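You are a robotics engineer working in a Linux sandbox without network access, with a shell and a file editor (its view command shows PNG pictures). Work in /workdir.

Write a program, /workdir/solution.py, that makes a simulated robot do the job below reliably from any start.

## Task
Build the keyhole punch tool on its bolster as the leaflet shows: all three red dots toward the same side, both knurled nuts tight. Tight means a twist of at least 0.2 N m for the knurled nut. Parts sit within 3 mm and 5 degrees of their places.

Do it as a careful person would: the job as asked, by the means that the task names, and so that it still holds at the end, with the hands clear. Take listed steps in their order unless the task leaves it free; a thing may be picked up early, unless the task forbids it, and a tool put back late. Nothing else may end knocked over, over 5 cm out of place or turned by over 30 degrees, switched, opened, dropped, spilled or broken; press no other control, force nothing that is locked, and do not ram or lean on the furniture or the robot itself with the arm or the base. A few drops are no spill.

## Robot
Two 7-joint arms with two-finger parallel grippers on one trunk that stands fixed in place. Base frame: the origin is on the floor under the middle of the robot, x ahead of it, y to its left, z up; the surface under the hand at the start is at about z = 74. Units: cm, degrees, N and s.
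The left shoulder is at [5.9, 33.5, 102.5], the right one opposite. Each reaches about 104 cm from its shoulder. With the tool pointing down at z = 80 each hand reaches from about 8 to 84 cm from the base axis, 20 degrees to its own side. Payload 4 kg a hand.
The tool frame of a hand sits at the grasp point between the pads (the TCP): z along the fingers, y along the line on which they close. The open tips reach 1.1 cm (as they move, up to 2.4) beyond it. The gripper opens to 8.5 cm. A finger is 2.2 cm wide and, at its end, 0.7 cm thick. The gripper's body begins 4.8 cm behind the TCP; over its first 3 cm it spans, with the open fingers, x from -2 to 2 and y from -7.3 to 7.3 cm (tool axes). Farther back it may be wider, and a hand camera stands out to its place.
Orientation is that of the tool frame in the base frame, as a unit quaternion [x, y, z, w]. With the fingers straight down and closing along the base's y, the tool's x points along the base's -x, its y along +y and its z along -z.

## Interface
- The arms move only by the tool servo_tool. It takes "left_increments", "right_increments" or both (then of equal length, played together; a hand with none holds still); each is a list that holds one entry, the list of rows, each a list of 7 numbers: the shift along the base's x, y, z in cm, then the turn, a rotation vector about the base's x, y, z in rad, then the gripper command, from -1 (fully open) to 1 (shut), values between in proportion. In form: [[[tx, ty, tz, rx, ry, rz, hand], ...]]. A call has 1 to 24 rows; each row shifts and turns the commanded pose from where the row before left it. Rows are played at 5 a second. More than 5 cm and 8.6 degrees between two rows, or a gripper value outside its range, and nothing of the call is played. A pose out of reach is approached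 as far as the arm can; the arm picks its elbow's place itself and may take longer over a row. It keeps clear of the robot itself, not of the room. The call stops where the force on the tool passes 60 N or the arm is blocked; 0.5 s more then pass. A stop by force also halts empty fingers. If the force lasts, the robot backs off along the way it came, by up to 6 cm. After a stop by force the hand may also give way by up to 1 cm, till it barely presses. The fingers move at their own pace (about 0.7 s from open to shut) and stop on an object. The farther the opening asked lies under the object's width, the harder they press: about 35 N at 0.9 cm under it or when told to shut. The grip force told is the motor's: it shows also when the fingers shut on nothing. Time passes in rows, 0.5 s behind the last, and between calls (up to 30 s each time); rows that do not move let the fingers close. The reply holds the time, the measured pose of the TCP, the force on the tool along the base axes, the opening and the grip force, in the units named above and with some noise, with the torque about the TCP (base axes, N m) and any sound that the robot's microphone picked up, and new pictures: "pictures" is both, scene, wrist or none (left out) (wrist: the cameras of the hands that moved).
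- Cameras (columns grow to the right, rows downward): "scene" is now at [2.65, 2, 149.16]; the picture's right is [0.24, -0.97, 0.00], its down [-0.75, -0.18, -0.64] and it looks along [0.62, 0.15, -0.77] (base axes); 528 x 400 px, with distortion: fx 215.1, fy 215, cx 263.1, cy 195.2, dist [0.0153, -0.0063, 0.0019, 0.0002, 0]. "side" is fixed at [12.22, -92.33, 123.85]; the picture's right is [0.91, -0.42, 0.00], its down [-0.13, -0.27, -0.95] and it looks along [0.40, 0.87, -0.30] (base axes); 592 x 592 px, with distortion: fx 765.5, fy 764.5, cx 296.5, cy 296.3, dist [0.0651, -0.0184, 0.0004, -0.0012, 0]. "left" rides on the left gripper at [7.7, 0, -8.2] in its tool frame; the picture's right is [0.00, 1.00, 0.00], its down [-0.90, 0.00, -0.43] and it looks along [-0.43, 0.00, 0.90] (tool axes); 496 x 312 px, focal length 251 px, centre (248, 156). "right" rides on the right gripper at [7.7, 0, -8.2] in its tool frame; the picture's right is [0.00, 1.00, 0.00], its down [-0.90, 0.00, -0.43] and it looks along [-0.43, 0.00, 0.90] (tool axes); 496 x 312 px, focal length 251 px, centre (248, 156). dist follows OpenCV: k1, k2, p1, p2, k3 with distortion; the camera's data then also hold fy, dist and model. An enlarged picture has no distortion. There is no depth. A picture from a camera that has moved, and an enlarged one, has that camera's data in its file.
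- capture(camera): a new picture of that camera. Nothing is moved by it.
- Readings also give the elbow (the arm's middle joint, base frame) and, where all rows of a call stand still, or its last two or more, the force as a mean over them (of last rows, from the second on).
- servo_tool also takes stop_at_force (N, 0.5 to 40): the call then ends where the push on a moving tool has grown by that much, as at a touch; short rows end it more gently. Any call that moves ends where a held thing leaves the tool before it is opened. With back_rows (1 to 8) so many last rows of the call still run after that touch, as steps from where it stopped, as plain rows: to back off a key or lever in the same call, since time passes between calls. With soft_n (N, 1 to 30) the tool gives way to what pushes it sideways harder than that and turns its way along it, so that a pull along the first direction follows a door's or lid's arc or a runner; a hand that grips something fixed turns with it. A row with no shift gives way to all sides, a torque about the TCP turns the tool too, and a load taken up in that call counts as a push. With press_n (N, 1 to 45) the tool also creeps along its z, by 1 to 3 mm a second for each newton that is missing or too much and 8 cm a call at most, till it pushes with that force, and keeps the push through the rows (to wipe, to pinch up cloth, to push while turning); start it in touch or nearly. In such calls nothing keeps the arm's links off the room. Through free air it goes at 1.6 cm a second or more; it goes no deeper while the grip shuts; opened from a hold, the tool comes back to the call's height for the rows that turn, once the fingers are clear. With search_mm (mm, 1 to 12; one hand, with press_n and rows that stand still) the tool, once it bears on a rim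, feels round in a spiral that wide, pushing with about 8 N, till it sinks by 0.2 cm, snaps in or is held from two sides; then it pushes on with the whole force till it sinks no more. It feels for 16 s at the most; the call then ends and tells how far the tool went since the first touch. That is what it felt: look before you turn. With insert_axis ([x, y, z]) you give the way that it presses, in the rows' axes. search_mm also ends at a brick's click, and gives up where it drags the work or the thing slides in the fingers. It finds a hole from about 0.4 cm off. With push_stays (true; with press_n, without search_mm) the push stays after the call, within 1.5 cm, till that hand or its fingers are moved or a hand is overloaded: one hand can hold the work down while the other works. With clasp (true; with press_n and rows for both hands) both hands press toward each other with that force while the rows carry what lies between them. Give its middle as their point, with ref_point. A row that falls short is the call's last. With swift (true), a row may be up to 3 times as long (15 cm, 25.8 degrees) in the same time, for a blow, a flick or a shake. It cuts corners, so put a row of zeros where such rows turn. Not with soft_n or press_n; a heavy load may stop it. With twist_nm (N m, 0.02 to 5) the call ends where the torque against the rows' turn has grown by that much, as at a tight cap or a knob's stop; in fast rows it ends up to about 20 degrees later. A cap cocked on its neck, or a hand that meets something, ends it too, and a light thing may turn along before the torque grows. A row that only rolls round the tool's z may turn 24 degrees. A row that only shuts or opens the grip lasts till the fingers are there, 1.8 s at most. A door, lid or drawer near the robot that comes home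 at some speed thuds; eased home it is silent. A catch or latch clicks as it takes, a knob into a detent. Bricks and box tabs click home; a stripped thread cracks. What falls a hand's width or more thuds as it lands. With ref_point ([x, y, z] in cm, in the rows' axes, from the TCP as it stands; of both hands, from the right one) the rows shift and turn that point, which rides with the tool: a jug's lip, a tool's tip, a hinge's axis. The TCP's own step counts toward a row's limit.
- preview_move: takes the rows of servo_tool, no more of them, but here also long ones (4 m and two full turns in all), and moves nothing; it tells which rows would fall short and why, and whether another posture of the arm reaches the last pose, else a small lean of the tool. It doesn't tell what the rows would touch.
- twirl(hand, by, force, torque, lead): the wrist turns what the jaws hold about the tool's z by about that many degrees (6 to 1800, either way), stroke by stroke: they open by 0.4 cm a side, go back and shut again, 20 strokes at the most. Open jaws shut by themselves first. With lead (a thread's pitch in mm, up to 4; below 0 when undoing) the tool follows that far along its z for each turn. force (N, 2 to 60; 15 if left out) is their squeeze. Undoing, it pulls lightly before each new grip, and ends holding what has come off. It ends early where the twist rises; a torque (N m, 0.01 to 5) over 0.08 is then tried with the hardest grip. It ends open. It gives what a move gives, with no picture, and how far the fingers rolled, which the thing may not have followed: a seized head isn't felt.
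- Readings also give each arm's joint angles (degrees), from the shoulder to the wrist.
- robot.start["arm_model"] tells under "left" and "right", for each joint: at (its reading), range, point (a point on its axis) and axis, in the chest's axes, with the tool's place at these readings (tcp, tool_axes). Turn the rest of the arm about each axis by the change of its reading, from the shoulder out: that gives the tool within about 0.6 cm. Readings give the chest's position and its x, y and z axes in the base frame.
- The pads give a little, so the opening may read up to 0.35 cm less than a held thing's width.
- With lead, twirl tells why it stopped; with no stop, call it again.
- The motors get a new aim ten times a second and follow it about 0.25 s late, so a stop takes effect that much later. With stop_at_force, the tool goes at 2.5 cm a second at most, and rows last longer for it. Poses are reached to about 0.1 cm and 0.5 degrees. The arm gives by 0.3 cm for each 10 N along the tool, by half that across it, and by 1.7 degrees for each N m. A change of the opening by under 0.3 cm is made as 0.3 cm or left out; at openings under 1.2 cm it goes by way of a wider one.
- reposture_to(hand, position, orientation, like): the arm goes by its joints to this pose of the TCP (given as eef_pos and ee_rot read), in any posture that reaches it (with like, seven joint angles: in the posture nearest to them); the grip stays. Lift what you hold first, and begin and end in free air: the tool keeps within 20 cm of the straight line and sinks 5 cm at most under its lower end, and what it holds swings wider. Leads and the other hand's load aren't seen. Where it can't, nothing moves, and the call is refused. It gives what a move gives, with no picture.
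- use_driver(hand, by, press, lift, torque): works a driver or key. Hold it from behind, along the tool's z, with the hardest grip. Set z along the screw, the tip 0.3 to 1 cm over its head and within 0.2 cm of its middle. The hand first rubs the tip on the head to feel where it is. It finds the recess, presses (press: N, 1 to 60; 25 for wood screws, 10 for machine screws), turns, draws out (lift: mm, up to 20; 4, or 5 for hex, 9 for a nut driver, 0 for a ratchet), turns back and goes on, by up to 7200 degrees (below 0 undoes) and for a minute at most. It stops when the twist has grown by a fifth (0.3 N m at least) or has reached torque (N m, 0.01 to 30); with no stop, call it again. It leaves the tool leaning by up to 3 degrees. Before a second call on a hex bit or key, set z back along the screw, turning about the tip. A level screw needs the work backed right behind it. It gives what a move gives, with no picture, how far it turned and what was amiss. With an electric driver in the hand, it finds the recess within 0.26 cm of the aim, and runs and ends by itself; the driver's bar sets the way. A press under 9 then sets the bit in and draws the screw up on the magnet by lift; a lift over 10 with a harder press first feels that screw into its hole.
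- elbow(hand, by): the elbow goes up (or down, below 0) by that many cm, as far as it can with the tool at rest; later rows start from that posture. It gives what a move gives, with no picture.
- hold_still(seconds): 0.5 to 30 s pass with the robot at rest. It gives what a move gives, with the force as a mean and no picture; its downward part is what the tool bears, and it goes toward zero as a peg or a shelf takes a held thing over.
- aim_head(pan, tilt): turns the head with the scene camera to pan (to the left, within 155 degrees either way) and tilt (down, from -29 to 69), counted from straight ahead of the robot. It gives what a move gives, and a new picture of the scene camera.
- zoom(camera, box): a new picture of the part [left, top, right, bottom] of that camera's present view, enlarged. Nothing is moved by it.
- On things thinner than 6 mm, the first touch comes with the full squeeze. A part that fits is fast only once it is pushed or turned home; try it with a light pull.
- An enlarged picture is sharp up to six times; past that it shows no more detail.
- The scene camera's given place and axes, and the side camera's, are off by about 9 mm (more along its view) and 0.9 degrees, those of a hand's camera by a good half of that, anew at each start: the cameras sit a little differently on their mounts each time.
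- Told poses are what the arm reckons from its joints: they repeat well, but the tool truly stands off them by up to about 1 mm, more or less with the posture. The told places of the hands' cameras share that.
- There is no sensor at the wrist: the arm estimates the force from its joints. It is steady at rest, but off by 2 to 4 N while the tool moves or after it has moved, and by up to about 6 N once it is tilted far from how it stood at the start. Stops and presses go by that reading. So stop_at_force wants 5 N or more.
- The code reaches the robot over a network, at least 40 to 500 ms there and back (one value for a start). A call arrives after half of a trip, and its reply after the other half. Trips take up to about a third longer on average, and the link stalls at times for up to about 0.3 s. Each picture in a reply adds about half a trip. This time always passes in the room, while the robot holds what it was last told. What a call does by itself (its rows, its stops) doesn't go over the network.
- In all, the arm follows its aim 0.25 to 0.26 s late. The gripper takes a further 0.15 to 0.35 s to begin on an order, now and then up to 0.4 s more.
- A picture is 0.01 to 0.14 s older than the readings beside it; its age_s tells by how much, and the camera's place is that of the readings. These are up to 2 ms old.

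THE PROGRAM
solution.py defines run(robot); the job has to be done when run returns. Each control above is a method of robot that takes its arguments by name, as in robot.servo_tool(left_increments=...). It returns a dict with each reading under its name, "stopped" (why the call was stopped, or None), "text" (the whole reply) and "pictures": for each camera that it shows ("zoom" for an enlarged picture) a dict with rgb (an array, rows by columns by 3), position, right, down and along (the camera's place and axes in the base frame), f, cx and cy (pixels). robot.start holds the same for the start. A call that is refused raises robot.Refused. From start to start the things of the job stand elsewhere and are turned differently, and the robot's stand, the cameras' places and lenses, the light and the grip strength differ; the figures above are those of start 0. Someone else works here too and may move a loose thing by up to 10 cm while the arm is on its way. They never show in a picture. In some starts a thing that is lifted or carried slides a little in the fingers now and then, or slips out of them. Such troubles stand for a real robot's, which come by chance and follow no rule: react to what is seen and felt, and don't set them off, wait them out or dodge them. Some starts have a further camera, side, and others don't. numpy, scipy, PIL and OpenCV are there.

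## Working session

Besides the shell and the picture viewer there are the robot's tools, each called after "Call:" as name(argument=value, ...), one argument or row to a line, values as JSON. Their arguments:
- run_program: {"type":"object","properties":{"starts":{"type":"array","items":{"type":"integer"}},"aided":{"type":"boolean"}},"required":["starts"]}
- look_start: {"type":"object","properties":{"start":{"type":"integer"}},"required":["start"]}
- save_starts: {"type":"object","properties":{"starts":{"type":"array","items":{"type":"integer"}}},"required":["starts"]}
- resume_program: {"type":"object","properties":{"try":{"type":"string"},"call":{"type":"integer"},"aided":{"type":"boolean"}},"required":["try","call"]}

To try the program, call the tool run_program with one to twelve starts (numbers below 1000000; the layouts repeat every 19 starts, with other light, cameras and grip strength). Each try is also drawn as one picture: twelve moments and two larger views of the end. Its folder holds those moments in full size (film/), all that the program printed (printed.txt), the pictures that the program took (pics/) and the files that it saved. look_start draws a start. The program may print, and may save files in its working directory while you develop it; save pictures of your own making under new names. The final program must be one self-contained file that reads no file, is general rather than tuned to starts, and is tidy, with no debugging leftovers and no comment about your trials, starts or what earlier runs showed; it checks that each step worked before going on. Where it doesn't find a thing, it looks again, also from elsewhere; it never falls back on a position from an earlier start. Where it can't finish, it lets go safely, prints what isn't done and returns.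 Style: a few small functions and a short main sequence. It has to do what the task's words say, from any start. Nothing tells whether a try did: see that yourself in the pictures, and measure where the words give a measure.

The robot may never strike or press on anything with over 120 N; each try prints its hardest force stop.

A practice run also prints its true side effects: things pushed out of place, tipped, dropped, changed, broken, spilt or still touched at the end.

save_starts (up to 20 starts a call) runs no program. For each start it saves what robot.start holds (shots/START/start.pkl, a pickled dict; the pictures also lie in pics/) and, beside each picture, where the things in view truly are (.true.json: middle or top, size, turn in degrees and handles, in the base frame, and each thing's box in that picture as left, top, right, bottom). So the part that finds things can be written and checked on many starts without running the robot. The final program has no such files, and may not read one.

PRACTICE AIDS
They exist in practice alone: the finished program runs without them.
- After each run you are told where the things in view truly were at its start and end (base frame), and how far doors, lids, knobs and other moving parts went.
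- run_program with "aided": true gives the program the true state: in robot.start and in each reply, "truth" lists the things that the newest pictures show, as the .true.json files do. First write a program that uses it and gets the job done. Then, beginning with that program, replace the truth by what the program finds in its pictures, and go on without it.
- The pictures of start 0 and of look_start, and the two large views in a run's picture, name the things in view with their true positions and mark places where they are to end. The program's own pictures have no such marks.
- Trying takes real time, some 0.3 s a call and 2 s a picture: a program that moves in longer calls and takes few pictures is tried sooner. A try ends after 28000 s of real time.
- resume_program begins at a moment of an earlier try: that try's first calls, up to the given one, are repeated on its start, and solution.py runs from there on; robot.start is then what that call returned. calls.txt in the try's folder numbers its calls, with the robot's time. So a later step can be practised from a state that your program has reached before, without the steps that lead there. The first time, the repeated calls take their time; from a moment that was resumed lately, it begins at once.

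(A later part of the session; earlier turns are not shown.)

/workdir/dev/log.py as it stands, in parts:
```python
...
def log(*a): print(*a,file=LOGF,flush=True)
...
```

```bash
cd /workdir && cat src/g_steps.py dev/log.py
```

```text
# ---------------------------------------------------------------- handling

TIGHT = 0.4  # N m, twice what is asked, since the twist is only estimated


def look_closely(cell, part, plan):
    """Brings the open fingers just over the part and measures its pose from there."""
    arm, kind, others = plan.arm, part.kind, cell.besides(part)
    make_way(cell, arm)
    arm.opening = FULL_OPENING
    travel(arm, above(plan.start @ plan.grasp, 8), cell.things)
    view = arm.look(apply(plan.start, kind.hull), 2.5)
    pose, share = best_of(judge([view], kind, pose, others)
                          for pose in [plan.start] + scan([view], kind, plan.start, 1.5, 10, 0.06, 3))
    log('look1', (pose - plan.start)[:3, 3], rotation_between(plan.start, pose), round(share, 2)); p1 = pose  # DEV
    snap('look1', view, [(kind, pose)], others)  # DEV
    if share > 0.4:
        arm.opening = min(plan.width + FINGER_ROOM, FULL_OPENING)
        arm.move(above(pose @ plan.grasp, 4))
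        view = arm.look(apply(pose, kind.hull))
        pose, share = judge([view], kind, pose, others, spread=(0.2, 0.2, 0.03, 0.2, 0.2, 2))
        log('look2', (pose - p1)[:3, 3], rotation_between(p1, pose), round(share, 2), pose[:3, 3])  # DEV
        snap('look2', view, [(kind, pose)], others)  # DEV
    if share <= 0.4:
        cell.misses.append(part.place)
        raise Trouble(f"the {kind.name} is not where it was seen")
    part.pose = pose


def pick(cell, part, plan):
    """Takes the part and lifts it a little."""
    arm = plan.arm
    look_closely(cell, part, plan)
    grasp = part.pose @ plan.grasp
    if not feel_down(arm, grasp):
        raise Trouble(f"the fingers met something beside the {part.kind.name}")
    arm.grip(plan.width - 1)
    if abs(arm.width - plan.width) > 0.4:
        raise Trouble(f"the fingers missed the {part.kind.name}")
    off = (inverse(arm.pose) @ grasp)[:3, 3]
    arm.load = Thing(part.kind, shift(off[0], 0, off[2]) @ inverse(plan.grasp))
    arm.move(above(arm.aim, 3.5), 1)


def feel_down(arm, goal, beyond=0.0):
    """Lowers the tool gently until it bears on something; tells whether it got down to goal."""
    for _ in range(2):
        arm.move(above(goal, -beyond), 0.4, stop_at_force=8)
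        if arm.pose[2, 3] < goal[2, 3] + 0.2:
            return True
    return False


def correction(arm, things, around, others):
    """The small move that lays the things, as one body, on what the hand sees around these points."""
    view, pivot = arm.look(around, 4), shift(*around.mean(0))

    def moved(step):
        return pivot @ nudge(step) @ inverse(pivot)

    step, share = fit(lambda s: [(view, view.pose, t.kind, moved(s) @ t.pose) for t in things],
                      (0.2, 0.2, 0.05, 0.1, 0.1, 0.7), (5, 3), [t for t in others if t not in things])
    log('base', step, round(share, 2)); snap('base', view, [(t.kind, moved(step) @ t.pose) for t in things], [t for t in others if t not in things])  # DEV
    return moved(step * (share > 0.3))


def measure_load(arm):
    """Finds how the part sits in the fingers by now."""
    kind, expected = arm.load.kind, arm.pose @ arm.load.pose
    view, pads = arm.look(apply(expected, kind.hull), 0.8), arm.pose @ shift(z=1.8)
    expected = arm.pose @ arm.load.pose
    pose, share = refine([view], kind, expected, (0.1, 0.04, 0.04, 0.4, 1, 0.4), pivot=pads)
    slid = best_of(refine([view], kind, pads @ shift(x, 0, z) @ turn(Y, pitch) @ inverse(pads) @ expected,
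                          (0.5, 0.04, 0.5, 0.4, 8, 0.4), (10, 6, 3), pivot=pads)
                   for x, z, pitch in itertools.product((-0.4, 0, 0.4), (0, 0.4), (-12, 0, 12)))
    for nm, (p, sh) in (('held', (pose, share)), ('  slid?', slid)): h = inverse(arm.pose) @ p; log(nm, (h - arm.load.pose)[:3, 3], rotation_between(arm.load.pose, h), round(sh, 2))  # DEV
    if slid[1] > share + 0.08:
        pose, share = slid
    snap('held', view, [(kind, pose)], [], arm.pose, expected)  # DEV
    arm.load.pose = inverse(arm.pose) @ pose


def work_in(arm, goal, depth):
    """Slides the load into its seat, feeling round for the opening where it catches; tells whether it is home."""
    arm.move(above(goal, depth + 0.4), 1, stop_at_force=10)
    if feel_down(arm, goal, 0.3):
        return True
    for circle in (2, 4) if depth else ():
        arm.play([arm.aim] * 3, press_n=12, search_mm=circle, insert_axis=[0, 0, -1])
        log('searched', (arm.pose - goal)[:3, 3])  # DEV
        if arm.pose[2, 3] < goal[2, 3] + 0.25:
            return True
    return False


def put(cell, arm, part, place, depth, base):
    """Sets the held part down at place, in or on base, and lets go; tells whether it got there."""
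    others = cell.besides(part)
    for _ in range(3):
        travel(arm, above(place @ inverse(arm.load.pose), depth + 2), others)
        measure_load(arm)
        load = Thing(part.kind, arm.pose @ arm.load.pose)
        target = correction(arm, [base], apply(place, part.kind.hull), others + [load]) @ place if base else place
        goal = target @ inverse(arm.load.pose)
        if work_in(arm, goal, depth):
            log('home', (arm.pose - goal)[:3, 3])  # DEV
            part.pose = target
            let_go(arm, max(depth, part.kind.height) + 3)
            return True
        arm.move(above(arm.aim, goal[2, 3] + depth + 2 - arm.aim[2, 3]), 1)
    return False


def let_go(arm, rise):
    arm.load = None
    arm.grip(min(max(arm.width + 0.8, arm.opening), FULL_OPENING))
    arm.move(above(arm.aim, rise), 1.5)


def transfer(cell, part, plan, depth, base):
    """Moves the part as planned. If it does not go in, it is put back; if it gets lost, its place is forgotten."""
    try:
        pick(cell, part, plan)
        if not put(cell, plan.arm, part, plan.goal, depth, base):
            raise Trouble(f"the {part.kind.name} does not go into its place")
    except Trouble:
        cell.things.remove(part)
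        put_back(cell, plan.arm, part)
        raise


def put_back(cell, arm, part):
    """Empties the hand after a mishap and lifts it clear."""
    with suppress(Trouble):
        if arm.load:
            sunk = BENCH + 0.2 < part.place[2] < BENCH + 0.6 and upright(part.pose)
            if put(cell, arm, part, part.pose, 2.5 * sunk, None):
                return
            feel_down(arm, part.pose @ inverse(arm.load.pose))
    let_go(arm, 6)


def set_aside(cell, part):
    """Stands the part where both hands can get at it."""
    others = cell.besides(part)
    holes = sockets(cell, part.kind)
    spots = holes or [shift(x, y, BENCH) @ turn(Z, yaw) for x in (48, 42, 54) for y in (0, 6, -6, 12, -12, 18, -18)
                      for yaw in (90, 0)]
    for spot in spots:
        room = [gaps(part.kind, spot, [t])[1:] for t in others if not (holes and t is cell.tray)]
        if np.concatenate(room + [[9]]).min() > (1 if holes else 2.9):
            plan = plan_move(cell.arms, part.kind, part.pose, spot, 2.5 * bool(holes), others)
            if plan:
                log('--- aside', part.kind.name, spot[:3, 3], plan.arm.side, round(plan.cost, 1))  # DEV
                return transfer(cell, part, plan, 2.5 * bool(holes), cell.tray if holes else None)
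    cell.misses.append(part.place)
    cell.things.remove(part)
    raise Trouble(f"no hand can get at the {part.kind.name}")


def check_seated(cell, arm, part):
    """Looks whether the part sits in its place, if need be from a second side."""
    others = cell.besides(part)
    for _ in range(2):
        view = arm.look(apply(part.pose, part.kind.hull), 1)
        pose, share = judge([view], part.kind, part.pose, others, spread=(0.15, 0.15, 0.03, 0.3, 0.3, 1))
        log('done', (pose - part.pose)[:3, 3], rotation_between(part.pose, pose), round(share, 2)); snap('done', view, [(part.kind, pose)], others)  # DEV
        if share > 0.3 and length(pose[:3, 3] - part.place) < 0.35:
            part.fitted = True
            return
        arm.move(above(arm.aim, 2) @ turn(Z, 70 * np.sign(arm.roll(arm.aim) - 180)))
    cell.things.remove(part)
    raise Trouble(f"the {part.kind.name} does not sit in its place")


def install(cell, seat):
    """One step of the leaflet."""
    for part in cell.loose():
        if gap_to(part.place, BOLSTER.solids, cell.bolster.pose) < 0.3:
            set_aside(cell, part)
    goal = cell.seat_pose(seat)
    if not cell.loose(seat.kind):
        raise Trouble(f"no {seat.kind.name} is to be seen")
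    part = max(cell.loose(seat.kind), key=lambda part: part.place @ (goal[:3, 3] - cell.bolster.place))
    plan = plan_move(cell.arms, seat.kind, part.pose, goal, seat.depth, cell.besides(part))
    if not plan:
        set_aside(cell, part)
        plan = plan_move(cell.arms, seat.kind, part.pose, goal, seat.depth, cell.besides(part))
    if not plan:
        raise Trouble(f"no hand can bring the {seat.kind.name} to its place")
    log('=====', seat.kind.name, seat.x, plan.arm.side, round(plan.cost, 1), plan.width, 'lean', round(length(lean_and_yaw(plan.goal @ plan.grasp)[0])))  # DEV
    base = next((t for t in cell.things if t.kind is PUNCH_PLATE and t.fitted), cell.bolster)
    transfer(cell, part, plan, seat.depth, base)
    check_seated(cell, plan.arm, part)
    part.pose = plan.goal


def turn_nut(cell, nut, limit):
    """Screws the nut down until it is tight, by limit degrees at most. Returns how far the fingers turned."""
    others = cell.besides(nut)
    plan = plan_move(cell.arms, NUT, nut.pose, nut.pose, 0, others, tilts=[0])
    if not plan:
        raise Trouble("no hand can get at a nut")
    arm, turned, stopped = plan.arm, 0, None
    make_way(cell, arm)
    arm.opening = plan.width + FINGER_ROOM
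    travel(arm, above(plan.start @ plan.grasp, 5), cell.things)
    plate = next(thing for thing in others if thing.kind is PUNCH_PLATE)
    if not feel_down(arm, correction(arm, [nut, plate], apply(nut.pose, NUT.hull), others) @ plan.start @ plan.grasp):
        stopped = "the fingers met something"
    while turned < limit - 10 and not stopped:
        reply = cell.robot.twirl(hand=arm.side, by=min(limit - turned, 1800), lead=10 * PITCH, torque=TIGHT)
        arm.read(reply)
        turned, stopped = turned + max(reply["fingers rolled"], 10), reply["stopped"]
    log('nut', nut.place, arm.side, turned, stopped)  # DEV
    arm.aim, arm.opening = arm.pose, max(arm.width, arm.opening)
    arm.move(above(arm.aim, 5), 1.5)
    bottom = cell.seat_pose(STEPS[-1])[2, 3] - THREAD
    nut.pose = above(nut.pose, max(-turned / 360 * PITCH, bottom - nut.place[2]))
    if stopped and "rose to the torque" not in stopped:
        raise Trouble(f"a nut could not be turned: {stopped}")
    return turned if stopped else np.inf


def tighten(cell):
    """Runs both nuts down, so that the shank plate stays level, then tightens them in turn until neither gives."""
    nuts = [thing for thing in cell.things if thing.kind is NUT]
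    slack = nuts[0].place[2] - cell.seat_pose(STEPS[-1])[2, 3] + THREAD
    if slack > PITCH:
        turn_nut(cell, nuts[0], 360 * slack / PITCH - 180)
    turns = [np.inf]
    for nut in nuts[::-1] * 4:
        turns.append(turn_nut(cell, nut, 1980 if len(turns) == 1 else 720))
        if turns[-1] < 100 and turns[-2] < np.inf:
            return
    raise Trouble("the nuts do not get tight")


# ---------------------------------------------------------------- the job


def persist(cell, step):
    """Does a step; after a mishap it looks at the bench anew and tries again."""
    for tries_left in reversed(range(6)):
        try:
            return step(cell)
        except Trouble as trouble:
            log('TROUBLE', trouble)  # DEV
            if not tries_left:
                raise
            if cell.tray:
                look_again(cell)


def run(robot):
    robot = Spy(robot)  # DEV
    cell = Cell(robot)
    steps = [("finding the parts", survey)]
    steps += [(seat.kind.name, partial(install, seat=seat)) for seat in STEPS] + [("tightening the nuts", tighten)]
    try:
        while steps:
            persist(cell, steps[0][1])
            steps.pop(0)
            save(cell, len(steps))  # DEV
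    except (Trouble, robot.Refused) as trouble:
        print(f"Stopped, as {trouble}. Not done: {', '.join(name for name, _ in steps)}.")
    with suppress(Trouble, robot.Refused):
        make_way(cell)
    final(cell)  # DEV

# ---- DEV
import pickle,time,re
np.set_printoptions(precision=2,suppress=True,linewidth=200)
LOGF=open('log.txt','w')
def log(*a): print(*a,file=LOGF,flush=True)
class Spy:
    def __init__(s,r): s._r=r; s.start=r.start; s.Refused=r.Refused; s.n=0; s.truth=None; s.last=None; SPY[0]=s
    def __getattr__(s,name):
        f=getattr(s._r,name)
        def g(**k):
            s.n+=1
            try: r=f(**k)
            except s.Refused as e: log(f'  #{s.n} {name} REFUSED {e}'); raise
            s.last=r
            if r.get('truth'): s.truth=r['truth']
            side=k.get('hand') or ('left' if 'left_increments' in k else 'right' if 'right_increments' in k else None)
            if side and side+'_eef_pos' in r:
                o={a:(np.round(b,2).tolist() if not isinstance(b,str) else b) for a,b in k.items() if 'incre' not in a and a not in('hand','position','orientation','like')}
                extra=' | '.join(l for l in r['text'].split('\n') if l.strip() and not re.match(r'(time|left_|right_|chest|head pan|(left|right) joints allow)',l)); extra=re.sub('; the commanded pose[^|]*','',extra).replace('the force on the tool changed by as much as was asked','FORCE')
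                log(f"  #{s.n} t{r['time']:.0f} {name[:5]} {side[0]}{len(k.get(side+'_increments',[[]])[0])} {o or ''} p{r[side+'_eef_pos']} F{r[side+'_contact_force']} T{r[side+'_ft_torque']} w{r[side+'_grip_width']} {extra[:400]}")
            return r
        return g
def rgb(v): return (np.clip(cv2.cvtColor(v.lab/np.float32([1,1.5,1.5]),cv2.COLOR_Lab2BGR),0,1)*255).astype(np.uint8)
def draw(v,items,k=1,others=(),blind=True):
    im=cv2.resize(rgb(v),None,fx=k,fy=k)
    for kind,pose in items:
        P=apply(pose,outline(kind,pose,v.eye,5/v.scale(pose[:3,3]))[:,:3])
        if blind: P=P[v.sees(P,others)]
        for a in v.project(P):
            if abs(a).max()<5000: cv2.circle(im,tuple(np.round((a+.5)*k-.5).astype(int).tolist()),0,(0,255,0),-1)
    return im
SN=[0]
def snap(name,v,items,others=(),*extra):
    SN[0]+=1; cv2.imwrite(f'v{SN[0]:03d}_{name}.jpg',draw(v,items,496//v.size[0],others)); log(f'   [v{SN[0]:03d} call {SPY[0].n}]')
    with open('views.pkl','ab') as f: pickle.dump(dict(n=SN[0],name=name,call=SPY[0].n,pose=v.pose,told=v.told,items=[(k.name,p) for k,p in items],others=[(t.kind.name,t.pose) for t in others],fingers=[(2*abs(b.kind.solids[0].y)-.75,b.pose) for b in v.blinds],extra=extra),f)
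SPY=[None]
def save(cell,left):
    pickle.dump(([(t.kind.name,t.pose,t.fitted) for t in cell.things],[a.camera_error for a in cell.arms],cell.head_error,left),open(f'state{cell.robot.n}.pkl','wb'))
def final(cell):
    if not cell.bolster: return
    p=cell.robot.capture(camera='scene')['pictures']['scene']; v=View(p,told_camera(p),cell.head_error)
    p=cell.robot.zoom(camera='scene',box=zoom_box(v.size,v.project(cell.bolster.place[None]+5*Z)))['pictures']['zoom']; cv2.imwrite('final.png',p['rgb'][...,::-1])
    log('END')
K={k.name:k for k in [*HOLDS,BOLSTER,TRAY,LEAFLET]}
def resumed(robot,s):
    st=pickle.load(open(f'/workdir/shots/{s}/start.pkl','rb')); r=Spy(robot); r.start={**st,**{k:v for k,v in robot.start.items() if k not in('pictures','arm_model')}}; return r
```

```bash
cd /workdir && ls runs | tail -15; ls runs/012_* -d | head -1 | xargs ls | grep -v '^v[0-9]' | head -40; for d in runs/012_*; do echo == $d; grep -E 'TROUBLE' $d/log.txt | cut -c1-90 | uniq -c | head -12; done
```

```text
009_start16
010_start16
011_start16
012_start0
012_start1
012_start11
012_start13
012_start16
012_start17
012_start18
012_start3
012_start4
012_start7
012_start8
012_start9
calls.txt
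film
film.png
final.png
log.txt
pics
printed.txt
solution.py
state101.pkl
state116.pkl
state131.pkl
state147.pkl
state182.pkl
state197.pkl
state212.pkl
state229.pkl
state245.pkl
state38.pkl
state398.pkl
state53.pkl
state68.pkl
state83.pkl
views.pkl
== runs/012_start0
      1 TROUBLE the stripper plate slipped out of the fingers
      1 TROUBLE the round punch does not go into its place
      1 TROUBLE the round punch is not where it was seen
      1 TROUBLE the round punch does not go into its place
      1 TROUBLE the round punch is not where it was seen
      6 TROUBLE no round punch is to be seen
== runs/012_start1
      2 TROUBLE the shank plate does not go into its place
== runs/012_start11
      1 TROUBLE the round die is not where it was seen
      1 TROUBLE the knurled nut does not sit in its place
      2 TROUBLE the knurled nut is not where it was seen
      3 TROUBLE no knurled nut is to be seen
== runs/012_start13
      1 TROUBLE the stripper plate slipped out of the fingers
      1 TROUBLE the round punch slipped out of the fingers
      1 TROUBLE the round punch does not go into its place
      1 TROUBLE the round punch is not where it was seen
      2 TROUBLE no round punch is to be seen
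      1 TROUBLE the round punch is not where it was seen
      1 TROUBLE no round punch is to be seen
== runs/012_start16
      2 TROUBLE the round die slipped out of the fingers
      2 TROUBLE the stripper plate slipped out of the fingers
      1 TROUBLE the die spring slipped out of the fingers
      1 TROUBLE the arm was held up on its way
== runs/012_start17
      1 TROUBLE the round die slipped out of the fingers
      1 TROUBLE the arm was held up on its way
== runs/012_start18
== runs/012_start3
== runs/012_start4
      1 TROUBLE the stock guide slipped out of the fingers
      1 TROUBLE the keyhole punch slipped out of the fingers
      1 TROUBLE the arm was held up on its way
== runs/012_start7
      1 TROUBLE the round punch does not go into its place
      5 TROUBLE no round punch is to be seen
== runs/012_start8
      1 TROUBLE the keyhole die slipped out of the fingers
      5 TROUBLE no keyhole die is to be seen
== runs/012_start9
      1 TROUBLE the keyhole die slipped out of the fingers
      5 TROUBLE no keyhole die is to be seen
```

```bash
cd /workdir && cat all_truth.txt | head -60; cat lib.py hs.py ctx.sh
```

```text
== 0 [49.05, 23.55, 100.6] [49.16, -23.25, 104.31] [-0.0, 0.01, 102.48] [13.6, 50.3] ['scene', 'right', 'left', 'side']
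   die spring [65.6, -8.2, 78.3] [2.8, 2.8, 3.0] -91.0 0 [76.8, 79.8] 
   die spring [65.7, -2.4, 78.3] [2.8, 2.8, 3.0] -91.0 0 [76.8, 79.8] 
   guide pillar [72.8, -8.4, 79.0] [1.6, 1.6, 9.4] -91.0 0 [74.3, 83.7] 
   guide pillar [72.9, -2.6, 79.0] [1.6, 1.6, 9.4] -91.0 0 [74.3, 83.7] 
   keyhole die [58.3, -13.9, 77.9] [2.6, 3.4, 2.2] -91.0 0 [76.8, 79.0] 
   keyhole punch [61.1, 14.3, 76.5] [2.0, 2.8, 5.0] -141.0 0 [74.0, 79.0] 
   knurled nut [58.2, -19.7, 77.4] [2.5, 2.5, 1.3] -91.0 0 [76.8, 78.1] 
   punch plate [75.8, 41.9, 75.9] [20.0, 4.4, 3.9] -86.0 0 [74.0, 77.9] 
   round die [58.4, -8.1, 77.9] [2.2, 2.2, 2.2] -91.0 0 [76.8, 79.0] 
   round die [58.5, -2.3, 77.9] [2.2, 2.2, 2.2] -91.0 0 [76.8, 79.0] 
   round punch [79.7, -16.1, 76.5] [1.5, 1.5, 5.0] -83.0 0 [74.0, 79.0] 
   round punch [85.5, 11.2, 76.5] [1.5, 1.5, 5.0] -31.0 0 [74.0, 79.0] 
   shank plate [81.4, 22.4, 75.9] [12.8, 4.4, 3.8] -113.0 0 [74.0, 77.8] 
   stock guide [51.1, 14.4, 74.5] [1.2, 8.0, 1.1] 11.0 0 [74.0, 75.1] 
   stock guide [51.4, 37.0, 74.5] [1.2, 8.0, 1.1] 137.0 0 [74.0, 75.1] 
   stripper plate [63.6, 43.4, 74.4] [20.0, 5.2, 0.8] -82.0 0 [74.0, 74.8] 
== 1 [52.29, 14.79, 102.42] [41.74, -19.3, 107.48] [-0.0, 0.01, 102.49] [2.8, 54.3] ['scene', 'right', 'left', 'side']
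   die spring [66.5, -19.4, 78.3] [2.8, 2.8, 3.0] -90.0 0 [76.8, 79.8] 
   die spring [66.5, -13.6, 78.3] [2.8, 2.8, 3.0] -90.0 0 [76.8, 79.8] 
   guide pillar [73.7, -19.4, 79.0] [1.6, 1.6, 9.4] -90.0 0 [74.3, 83.7] 
   guide pillar [73.7, -13.6, 79.0] [1.6, 1.6, 9.4] -90.0 0 [74.3, 83.7] 
   keyhole die [59.3, -25.2, 77.9] [2.6, 3.4, 2.2] -90.0 0 [76.8, 79.0] 
   keyhole punch [48.0, -28.7, 76.5] [2.0, 2.8, 5.0] 175.0 0 [74.0, 79.0] 
   knurled nut [59.3, -31.0, 77.4] [2.5, 2.5, 1.3] -90.0 0 [76.8, 78.1] 
   punch plate [60.5, 29.5, 75.9] [20.0, 4.4, 3.9] -78.0 0 [74.0, 77.9] 
   round die [59.3, -19.4, 77.9] [2.2, 2.2, 2.2] -90.0 0 [76.8, 79.0] 
   round die [59.3, -13.6, 77.9] [2.2, 2.2, 2.2] -90.0 0 [76.8, 79.0] 
   round punch [52.6, -12.7, 76.5] [1.5, 1.5, 5.0] 153.0 0 [74.0, 79.0] 
   round punch [86.5, -30.7, 76.5] [1.5, 1.5, 5.0] 90.0 0 [74.0, 79.0] 
   shank plate [71.4, 25.0, 75.9] [12.8, 4.4, 3.8] 69.0 0 [74.0, 77.8] 
   stock guide [48.8, -3.2, 74.5] [1.2, 8.0, 1.1] -82.0 0 [74.0, 75.1] 
   stock guide [77.6, 5.5, 74.5] [1.2, 8.0, 1.1] 92.0 0 [74.0, 75.1] 
   stripper plate [41.4, 14.5, 74.4] [20.0, 5.2, 0.8] -25.0 0 [74.0, 74.8] 
== 2 [44.56, 11.57, 107.93] [49.89, -41.31, 99.83] [0.01, -0.01, 102.48] [-6.0, 54.4] ['scene', 'right', 'left', 'side']
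   die spring [61.9, -24.1, 78.3] [2.8, 2.8, 3.0] -88.0 0 [76.8, 79.8] 
   die spring [62.1, -29.9, 78.3] [2.8, 2.8, 3.0] -88.0 0 [76.8, 79.8] 
   guide pillar [69.1, -23.8, 79.0] [1.6, 1.6, 9.4] -88.0 0 [74.3, 83.7] 
   guide pillar [69.3, -29.6, 79.0] [1.6, 1.6, 9.4] -88.0 0 [74.3, 83.7] 
   keyhole die [55.1, -35.9, 77.9] [2.6, 3.4, 2.2] -88.0 0 [76.8, 79.0] 
   keyhole punch [41.8, -30.5, 76.5] [2.0, 2.8, 5.0] 13.0 0 [74.0, 79.0] 
   knurled nut [55.3, -41.7, 77.4] [2.5, 2.5, 1.3] -88.0 0 [76.8, 78.1] 
   punch plate [55.8, 24.0, 75.9] [20.0, 4.4, 3.9] -81.0 0 [74.0, 77.9] 
   round die [54.7, -24.3, 77.9] [2.2, 2.2, 2.2] -88.0 0 [76.8, 79.0] 
   round die [54.9, -30.1, 77.9] [2.2, 2.2, 2.2] -88.0 0 [76.8, 79.0] 
   round punch [43.9, -15.6, 76.5] [1.5, 1.5, 5.0] 8.0 0 [74.0, 79.0] 
   round punch [73.8, -15.4, 76.5] [1.5, 1.5, 5.0] 100.0 0 [74.0, 79.0] 
   shank plate [67.8, 15.7, 75.9] [12.8, 4.4, 3.8] 178.0 0 [74.0, 77.8] 
   stock guide [44.9, -4.8, 74.5] [1.2, 8.0, 1.1] -78.0 0 [74.0, 75.1] 
   stock guide [66.4, 8.2, 74.5] [1.2, 8.0, 1.1] -91.0 0 [74.0, 75.1] 
   stripper plate [42.5, 12.8, 74.4] [20.0, 5.2, 0.8] -101.0 0 [74.0, 74.8] 
== 3 [50.99, 18.78, 103.44] [53.37, -32.88, 99.11] [-0.0, -0.01, 102.47] [6.9, 56.9] ['scene', 'right', 'left', 'side']
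   die spring [59.7, -20.8, 78.3] [2.8, 2.8, 3.0] -100.0 0 [76.8, 79.8] 
   die spring [60.8, -15.1, 78.3] [2.8, 2.8, 3.0] -100.0 0 [76.8, 79.8] 
   guide pillar [66.8, -22.1, 79.0] [1.6, 1.6, 9.4] -100.0 0 [74.3, 83.7] 
   guide pillar [67.9, -16.4, 79.0] [1.6, 1.6, 9.4] -100.0 0 [74.3, 83.7] 
   keyhole die [51.6, -25.3, 77.9] [2.6, 3.4, 2.2] -100.0 0 [76.8, 79.0] 
   keyhole punch [38.6, -13.1, 76.5] [2.0, 2.8, 5.0] -12.0 0 [74.0, 79.0] 
   knurled nut [50.6, -31.0, 77.4] [2.5, 2.5, 1.3] -100.0 0 [76.8, 78.1] 
   punch plate [58.2, 27.7, 75.9] [20.0, 4.4, 3.9] -88.0 0 [74.0, 77.9] 
import glob,pickle,json,time,sys,os
for _f in sorted(glob.glob('/workdir/src/*.py')): exec(compile(open(_f).read(),_f,'exec'))
np.set_printoptions(precision=2,suppress=True,linewidth=180)
def told(p):
    A=np.array([p['right'],p['down'],p['along']]).T; u,_,v=np.linalg.svd(A); return frame(u@v,p['position'])
def pic(path):
    p=json.load(open(path[:-4]+'.json')); p['rgb']=cv2.imread(path)[...,::-1].copy(); return p
def rgb(v): return (np.clip(cv2.cvtColor(v.lab/np.float32([1,1.5,1.5]),cv2.COLOR_Lab2BGR),0,1)*255).astype(np.uint8)
def draw(v,items,k=2,others=()):
    im=cv2.resize(rgb(v),None,fx=k,fy=k)
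    for kind,pose in items:
        P=apply(pose,outline(kind,pose,v.eye,3/v.scale(pose[:3,3]))[:,:3]); P=P[v.sees(P,others)]
        for a in v.project(P): cv2.circle(im,tuple(np.round((a+.5)*k-.5).astype(int).tolist()),0 if k<2 else 1,(0,255,0),-1)
    return im
def log(*a): pass
def snap(*a): pass
import re,glob,sys,numpy as np
for f in sorted(glob.glob(f'runs/{sys.argv[1]}_*/log.txt')):
    L=open(f).read().split('\n'); k=''
    for i,l in enumerate(L):
        if l.startswith(('=====','--- ')): k=' '.join(l.split()[1:3]+l.split()[-1:])
        if l.startswith('held'):
            a=np.array(re.findall(r'-?\d+\.?\d*(?:e[-+]\d+)?',l),float); b=np.array(re.findall(r'-?\d+\.?\d*(?:e[-+]\d+)?',L[i+1]),float)
            if abs(a[:3]).max()>.15 or abs(a[3:6]).max()>2 or a[6]<.45 or b[6]>a[6]+.08: print(f.split('/')[1][9:],k,a[[0,2,4,6]],b[[0,2,4,6]],L[i+2].split()[0])
#!/bin/bash
# ctx.sh dir pattern before after [max]
grep -v '^   \[v' $1/log.txt | sed -E "s/ T\[[^]]*\]//; s/\{'stop_at_force': ([0-9]+)\}/saf/; s/ \((left|right) hand\)//; s/, 'insert_axis': \[0, 0, -1\]//; s/stopped in row/row/; s/the (left|right) tool went since the first touch/went/; s/it sank and bears again, or is held from two sides/SANK/; s/ servo / /; s/  +/ /g" | grep -m${5:-1} -B$3 -A$4 -E "$2" | cut -c1-200
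```

```bash
cd /workdir && for s in 0 4 8 9 13 16 17; do echo "== $s"; ./ctx.sh runs/012_start$s 'TROUBLE.*slipped' 4 0 9 | grep -E 'left the tool|TROUBLE' -B1 | grep -v '^--' | cut -c1-150; done 2>&1 | head -90
```

```text
== 0
 #155 t382 l8 p[63.68, 43.47, 79.72] F[-0.7, -0.7, -6.3] w5.18 
 #156 t383 l24 p[63.65, 43.46, 85.6] F[-0.2, -0.8, -1.0] w4.19 row 4: the held thing left the tool
 #158 t387 l8 p[63.64, 43.48, 91.62] F[0.4, 1.8, -1.0] w4.99 
TROUBLE the stripper plate slipped out of the fingers
== 4
 #99 t233 l8 p[68.73, 7.32, 80.06] F[-0.2, 0.3, -3.8] w1.2 
 #100 t234 l18 p[68.69, 7.32, 84.02] F[0.5, 0.7, -1.6] w0.12 row 5: the held thing left the tool
 #102 t237 l8 p[68.66, 7.3, 90.01] F[-0.6, 0.5, -1.8] w0.84 
TROUBLE the stock guide slipped out of the fingers
 #258 t548 r3 p[69.04, -22.16, 80.9] F[1.0, 1.1, 2.7] w2.84 
 #259 t549 r8 p[68.96, -22.21, 84.0] F[-2.0, 0.9, 2.0] w1.76 row 5: the held thing left the tool
 #261 t552 r8 p[68.93, -22.23, 90.02] F[-1.4, -0.9, 1.3] w2.56 
TROUBLE the keyhole punch slipped out of the fingers
== 8
 #51 t136 r8 p[58.33, -15.84, 84.36] F[-0.4, 0.4, -1.7] w2.6 
 #52 t138 r19 p[58.19, 2.08, 85.53] F[0.7, -0.2, 1.9] w1.57 row 9: the held thing left the tool
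 #54 t142 r8 p[58.18, 2.06, 91.57] F[1.7, 1.2, -0.2] w2.35 
TROUBLE the keyhole die slipped out of the fingers
== 9
base [ 0.02 -0.03 -0.01 0. 0. -0.01] 0.88
 #53 t144 r6 saf p[58.06, 4.53, 81.24] F[0.8, -0.2, 1.0] w1.56 row 5: the held thing left the tool
 #55 t147 r8 p[58.09, 4.61, 87.24] F[-1.0, -0.2, -1.3] w2.35 
TROUBLE the keyhole die slipped out of the fingers
== 13
 #154 t364 r8 p[38.65, 11.3, 79.68] F[1.8, -0.3, -6.8] w5.2 
 #155 t366 r18 p[50.73, 2.89, 85.99] F[-0.3, -0.1, -0.1] w4.2 heard: thud | row 9: the held thing left the tool
 #157 t370 r8 p[50.75, 2.89, 91.98] F[1.1, -0.9, -1.5] w5.0 
TROUBLE the stripper plate slipped out of the fingers
 #250 t569 r3 p[51.28, -18.85, 80.63] F[0.3, -1.5, 0.2] w1.48 
 #251 t570 r8 p[51.3, -18.87, 83.52] F[0.1, -1.1, 0.4] w0.52 row 5: the held thing left the tool
 #253 t574 r8 p[51.31, -18.87, 89.57] F[-0.3, -0.2, -2.3] w1.32 
TROUBLE the round punch slipped out of the fingers
== 16
 #60 t173 l3 p[51.46, -7.33, 80.74] F[1.0, 0.7, 0.3] w2.12 
 #61 t175 l8 p[51.43, -7.32, 84.23] F[1.7, 0.6, -0.5] w1.22 row 7: the held thing left the tool
 #63 t179 l8 p[51.44, -7.32, 90.27] F[1.7, 0.2, -0.3] w2.05 
TROUBLE the round die slipped out of the fingers
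 #93 t241 r3 p[51.04, -13.25, 80.59] F[0.2, 0.5, -0.2] w2.2 
 #94 t243 r8 p[51.09, -13.24, 84.05] F[0.2, 0.4, -0.1] w1.19 row 6: the held thing left the tool
 #96 t247 r8 p[51.05, -13.23, 90.05] F[1.3, 1.6, -0.5] w2.02 
TROUBLE the round die slipped out of the fingers
 #191 t455 l8 p[49.16, 37.45, 79.63] F[1.3, -0.3, -6.2] w5.18 
 #192 t459 l24 p[53.44, 24.08, 87.44] F[0.0, 0.1, -0.5] w4.21 heard: thud | row 17: the held thing left the tool
 #194 t463 l8 p[53.42, 24.1, 93.5] F[0.6, 0.5, 0.3] w5.0 
TROUBLE the stripper plate slipped out of the fingers
 #208 t485 l3 p[52.98, 25.95, 76.15] F[0.1, 1.6, 0.8] w5.18 
 #209 t487 l8 p[52.97, 25.95, 79.65] F[0.8, 0.2, -0.1] w4.21 row 7: the held thing left the tool
 #211 t492 l8 p[52.98, 25.96, 85.68] F[-0.2, 0.2, -0.6] w5.0 
TROUBLE the stripper plate slipped out of the fingers
 #257 t585 r3 p[58.33, -13.57, 80.22] F[0.6, 0.7, 0.0] w2.81 
 #258 t587 r8 p[58.26, -13.56, 83.64] F[-0.6, 1.7, 0.1] w1.76 row 6: the held thing left the tool
 #260 t591 r8 p[58.24, -13.54, 89.71] F[0.6, 0.4, -0.3] w2.56 
TROUBLE the die spring slipped out of the fingers
== 17
 #77 t200 r3 p[59.24, -13.73, 80.66] F[0.3, 1.3, -1.3] w2.13 
 #78 t202 r8 p[59.27, -13.69, 84.15] F[-0.8, 0.5, -2.1] w1.2 row 7: the held thing left the tool
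 #80 t206 r8 p[59.26, -13.66, 90.16] F[-0.1, -0.4, -1.9] w2.01 
TROUBLE the round die slipped out of the fingers
```

View /workdir/runs/012_start16/film.png

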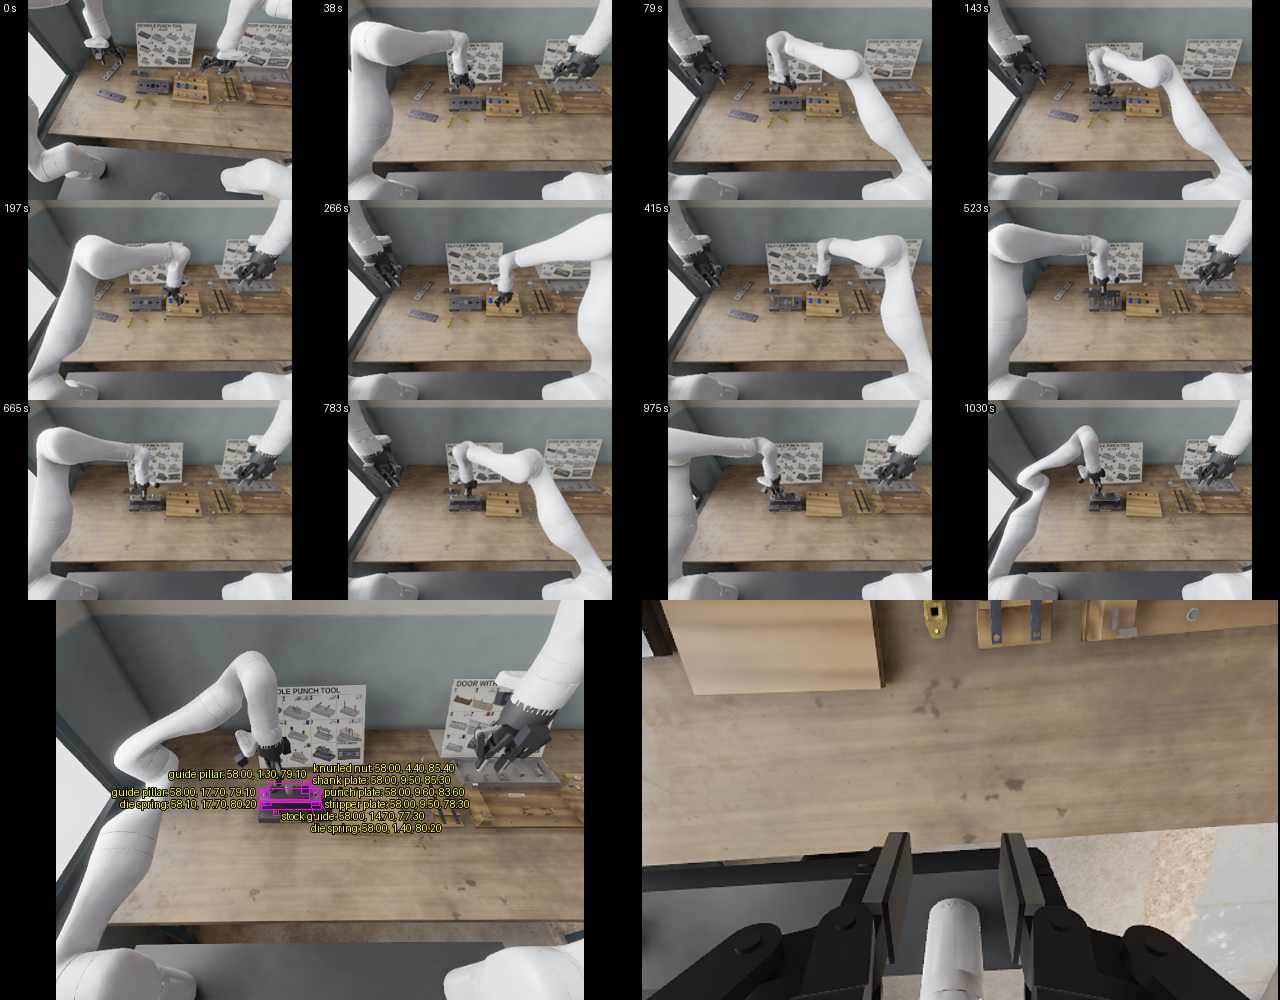

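```bash
cd /workdir && python3 hs.py 012 | cut -c1-120; python3 - <<'E'
import re,glob,collections,numpy as np
S=collections.defaultdict(list)
for f in sorted(glob.glob('runs/012_*/log.txt')):
    k=''
    for l in open(f):
        if l.startswith('====='): k=' '.join(l.split()[1:3])
        if l.startswith('--- '): k=' '.join(l.split()[2:4])
        if l.startswith(('look1','look2','held','done')):
            m=re.search(r'\] (\d\.\d+)',l); S[k,l.split()[0]].append(float(m.group(1)))
for k in sorted({k for k,_ in S}):
    print(k.ljust(15),*[f"{n} {np.round(np.sort(S[k,n])[:3],2)} med {np.median(S[k,n]):.2f}" for n in('look1','held','done')])
E
```

```text
0 stock guide 0 [ 0.    0.   -0.01  0.61] [-0.15  0.39  1.67  0.78] [v018
0 guide pillar 15 [ 0.04  0.01 -0.21  0.63] [-0.08  0.25  0.32  0.73] [v028
0 stripper plate 0 [ 0.04  0.02 -0.42  0.34] [-0.01  0.32 -0.56  0.8 ] [v040
0 round punch 30 [0.07 0.04 0.6  0.59] [-1.25  0.25 -9.83  0.85] [v065
0 round punch 30 [-0.06 -0.02 -0.16  0.33] [  0.24  -1.9  -10.72   0.5 ] [v067
0 round punch 30 [-0.04 -0.03 -0.4   0.25] [ 0.36  1.35 12.37  0.29] [v069
0 round punch 30 [ 0.08  0.01 -0.03  0.19] [0.24 0.66 6.18 0.36] [v071
0 round punch 30 [0.1  0.02 0.2  0.67] [-0.86  0.23 -6.33  0.82] [v075
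0 round punch 30 [-0.02 -0.02 -0.17  0.71] [-0.09 -1.   -7.63  0.83] [v077
0 round punch 30 [-0.02 -0.05 -0.57  0.63] [ 0.38 -0.52 -0.09  0.86] [v079
0 round punch 30 [0.08 0.09 0.71 0.78] [0.4  0.67 7.82 0.95] [v081
1 die spring 0 [-0.    0.02  0.36  0.6 ] [-0.06  0.14  0.97  0.72] [v048
1 keyhole punch 7 [0.02 0.01 0.25 0.57] [-0.12  0.29  1.06  0.67] [v058
1 round punch 22 [ 0.02 -0.   -0.23  0.61] [ -1.54   0.15 -12.95   0.7 ] [v068
1 round punch 22 [-0.01 -0.01 -0.07  0.42] [ 0.13 -0.24 -0.39  0.46] [v070
1 shank plate 0 [-0.09 -0.02 -0.9   0.69] [-0.11 -0.05 -2.2   0.77] [v077
1 shank plate 0 [ 0.1  -0.01  0.72  0.61] [ 0.18 -0.03  3.09  0.74] [v079
1 shank plate 0 [0.05 0.   0.16 0.32] [ 0.43 -0.08  7.1   0.35] [v086
1 shank plate 0 [ 0.01  0.01 -0.15  0.27] [-0.04  0.2   3.39  0.32] [v088
1 shank plate 0 [ 0.01 -0.   -0.06  0.2 ] [-0.32 -0.1  -8.39  0.24] [v090
1 shank plate 0 [ 0.01 -0.01  0.64  0.61] [ 0.1  -0.    3.88  0.76] [v095
1 knurled nut 0 [0.01 0.02 0.46 0.59] [-0.2   0.26 -0.56  0.7 ] [v105
11 die spring 7 [-0.04  0.01 -0.41  0.54] [-0.12  0.16  0.79  0.7 ] [v045
11 round punch 30 [ 0.02 -0.01 -0.12  0.69] [ -1.21  -0.   -10.59   0.85] [v065
11 shank plate 0 [-0.01  0.01 -0.23  0.3 ] [-0.35 -0.09 -9.3   0.44] [v077
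11 shank plate 0 [-0.1  -0.01 -0.45  0.45] [-0.25  0.32  0.07  0.59] [v079
11 knurled nut 0 [-0.01  0.   -0.26  0.61] [-0.27  0.24 -2.61  0.73] [v089
13 round die 0 [0.07 0.01 0.54 0.59] [-0.07  0.29 -0.23  0.71] [v008
13 round punch 0 [-0.03  0.   -0.28  0.59] [-0.31  0.55  0.52  0.71] [v067
13 round punch 30 [0.04 0.02 0.3  0.56] [-0.73  0.26 -4.93  0.84] [v072
13 round punch 30 [-0.06 -0.01 -0.25  0.74] [-0.64 -0.29 -7.6   0.91] [v074
13 round punch 30 [0.02 0.   0.03 0.24] [ 2.17  1.07 15.93  0.54] [v076
13 round punch 30 [0.08 0.02 0.17 0.24] [ -1.02  -0.52 -15.65   0.31] [v078
16 die spring 0 [-0.07  0.02 -0.02  0.57] [-0.13  0.11  0.82  0.7 ] [v051
16 keyhole punch 0 [-0.03  0.01 -0.41  0.49] [-0.14  0.25  0.97  0.63] [v068
16 round punch 0 [-0.04  0.01 -0.27  0.58] [-0.18  0.39  1.33  0.7 ] [v078
16 knurled nut 7 [-0.02  0.02  0.27  0.58] [-0.12  0.16  0.53  0.67] [v088
16 knurled nut 0 [-0.04  0.01  0.13  0.55] [-0.25  0.23 -0.1   0.7 ] [v093
17 aside round 0.0 [-0.04  0.   -0.27  0.65] [-0.28  0.47  0.78  0.76] [v003
17 punch plate 0 [0.06 0.03 0.43 0.67] [-0.05  0.25 -0.15  0.88] [v059
17 keyhole punch 0 [-0.03  0.    0.18  0.66] [-0.12  0.23  0.7   0.77] [v064
17 knurled nut 0 [-0.02  0.01  0.3   0.58] [-0.2   0.22 -0.89  0.68] [v084
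17 knurled nut 0 [-0.02  0.01  0.18  0.59] [-0.25  0.27 -1.1   0.68] [v089
4 die spring 0 [0.02 0.02 0.63 0.57] [-0.01  0.1   1.43  0.66] [v045
4 aside keyhole 7.4 [-0.04 -0.02 -0.29  0.69] [-0.63 -0.33 -8.18  0.78] [v060
4 keyhole punch 0 [ 0.07  0.02 -0.45  0.42] [-0.49  0.21 -6.    0.54] [v066
4 round punch 0 [-0.06 -0.   -0.12  0.67] [-0.25  0.34  0.77  0.76] [v071
4 knurled nut 0 [-0.    0.   -0.03  0.55] [-0.31  0.32 -3.6   0.66] [v086
4 knurled nut 8 [0.06 0.02 0.15 0.52] [-0.25  0.35 -3.05  0.64] [v091
7 aside keyhole 10.5 [-0.04  0.01 -0.21  0.57] [ 0.65 -0.42 12.67  0.67] [v058
7 keyhole punch 15 [0.03 0.01 0.27 0.53] [ -1.36   0.13 -12.44   0.65] [v062
7 keyhole punch 15 [-0.03 -0.01 -0.28  0.64] [ 1.42  0.05 14.63  0.73] [v066
7 round punch 15 [-0.03 -0.01 -0.24  0.64] [ -1.79   0.27 -14.62   0.77] [v076
7 round punch 15 [-0.03 -0.01 -0.09  0.28] [  0.03  -1.55 -11.3    0.62] [v078
7 round punch 15 [0.09 0.02 0.09 0.4 ] [-0.14 -0.24 -4.94  0.41] [v082
die spring      look1 [0.77 0.78 0.8 ] med 0.85 held [0.53 0.54 0.55] med 0.64 done [0.83 0.83 0.85] med 0.87
guide pillar    look1 [0.64 0.64 0.68] med 0.78 held [0.6  0.62 0.63] med 0.71 done [0.77 0.79 0.79] med 0.84
keyhole die     look1 [0.77 0.81 0.82] med 0.84 held [0.58 0.65 0.66] med 0.68 done [0.88 0.91 0.91] med 0.92
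keyhole punch   look1 [0.67 0.69 0.69] med 0.74 held [0.42 0.49 0.53] med 0.61 done [0.61 0.62 0.67] med 0.70
knurled nut     look1 [0.07 0.09 0.69] med 0.87 held [0.52 0.55 0.55] med 0.58 done [0.05 0.15 0.35] med 0.65
punch plate     look1 [0.81 0.86 0.86] med 0.87 held [0.67 0.77 0.82] med 0.83 done [0.81 0.86 0.87] med 0.88
round die       look1 [0.75 0.77 0.78] med 0.86 held [0.59 0.62 0.65] med 0.69 done [0.68 0.75 0.78] med 0.82
round punch     look1 [0.23 0.28 0.3 ] med 0.69 held [0.19 0.24 0.24] med 0.61 done [0.3  0.35 0.61] med 0.68
shank plate     look1 [0.68 0.72 0.73] med 0.74 held [0.2  0.27 0.3 ] med 0.65 done [0.3  0.47 0.68] med 0.68
stock guide     look1 [0.81 0.83 0.84] med 0.89 held [0.61 0.68 0.73] med 0.83 done [0.8  0.82 0.83] med 0.88
stripper plate  look1 [0.85 0.89 0.91] med 0.94 held [0.34 0.74 0.75] med 0.83 done [0.6  0.63 0.76] med 0.79
```

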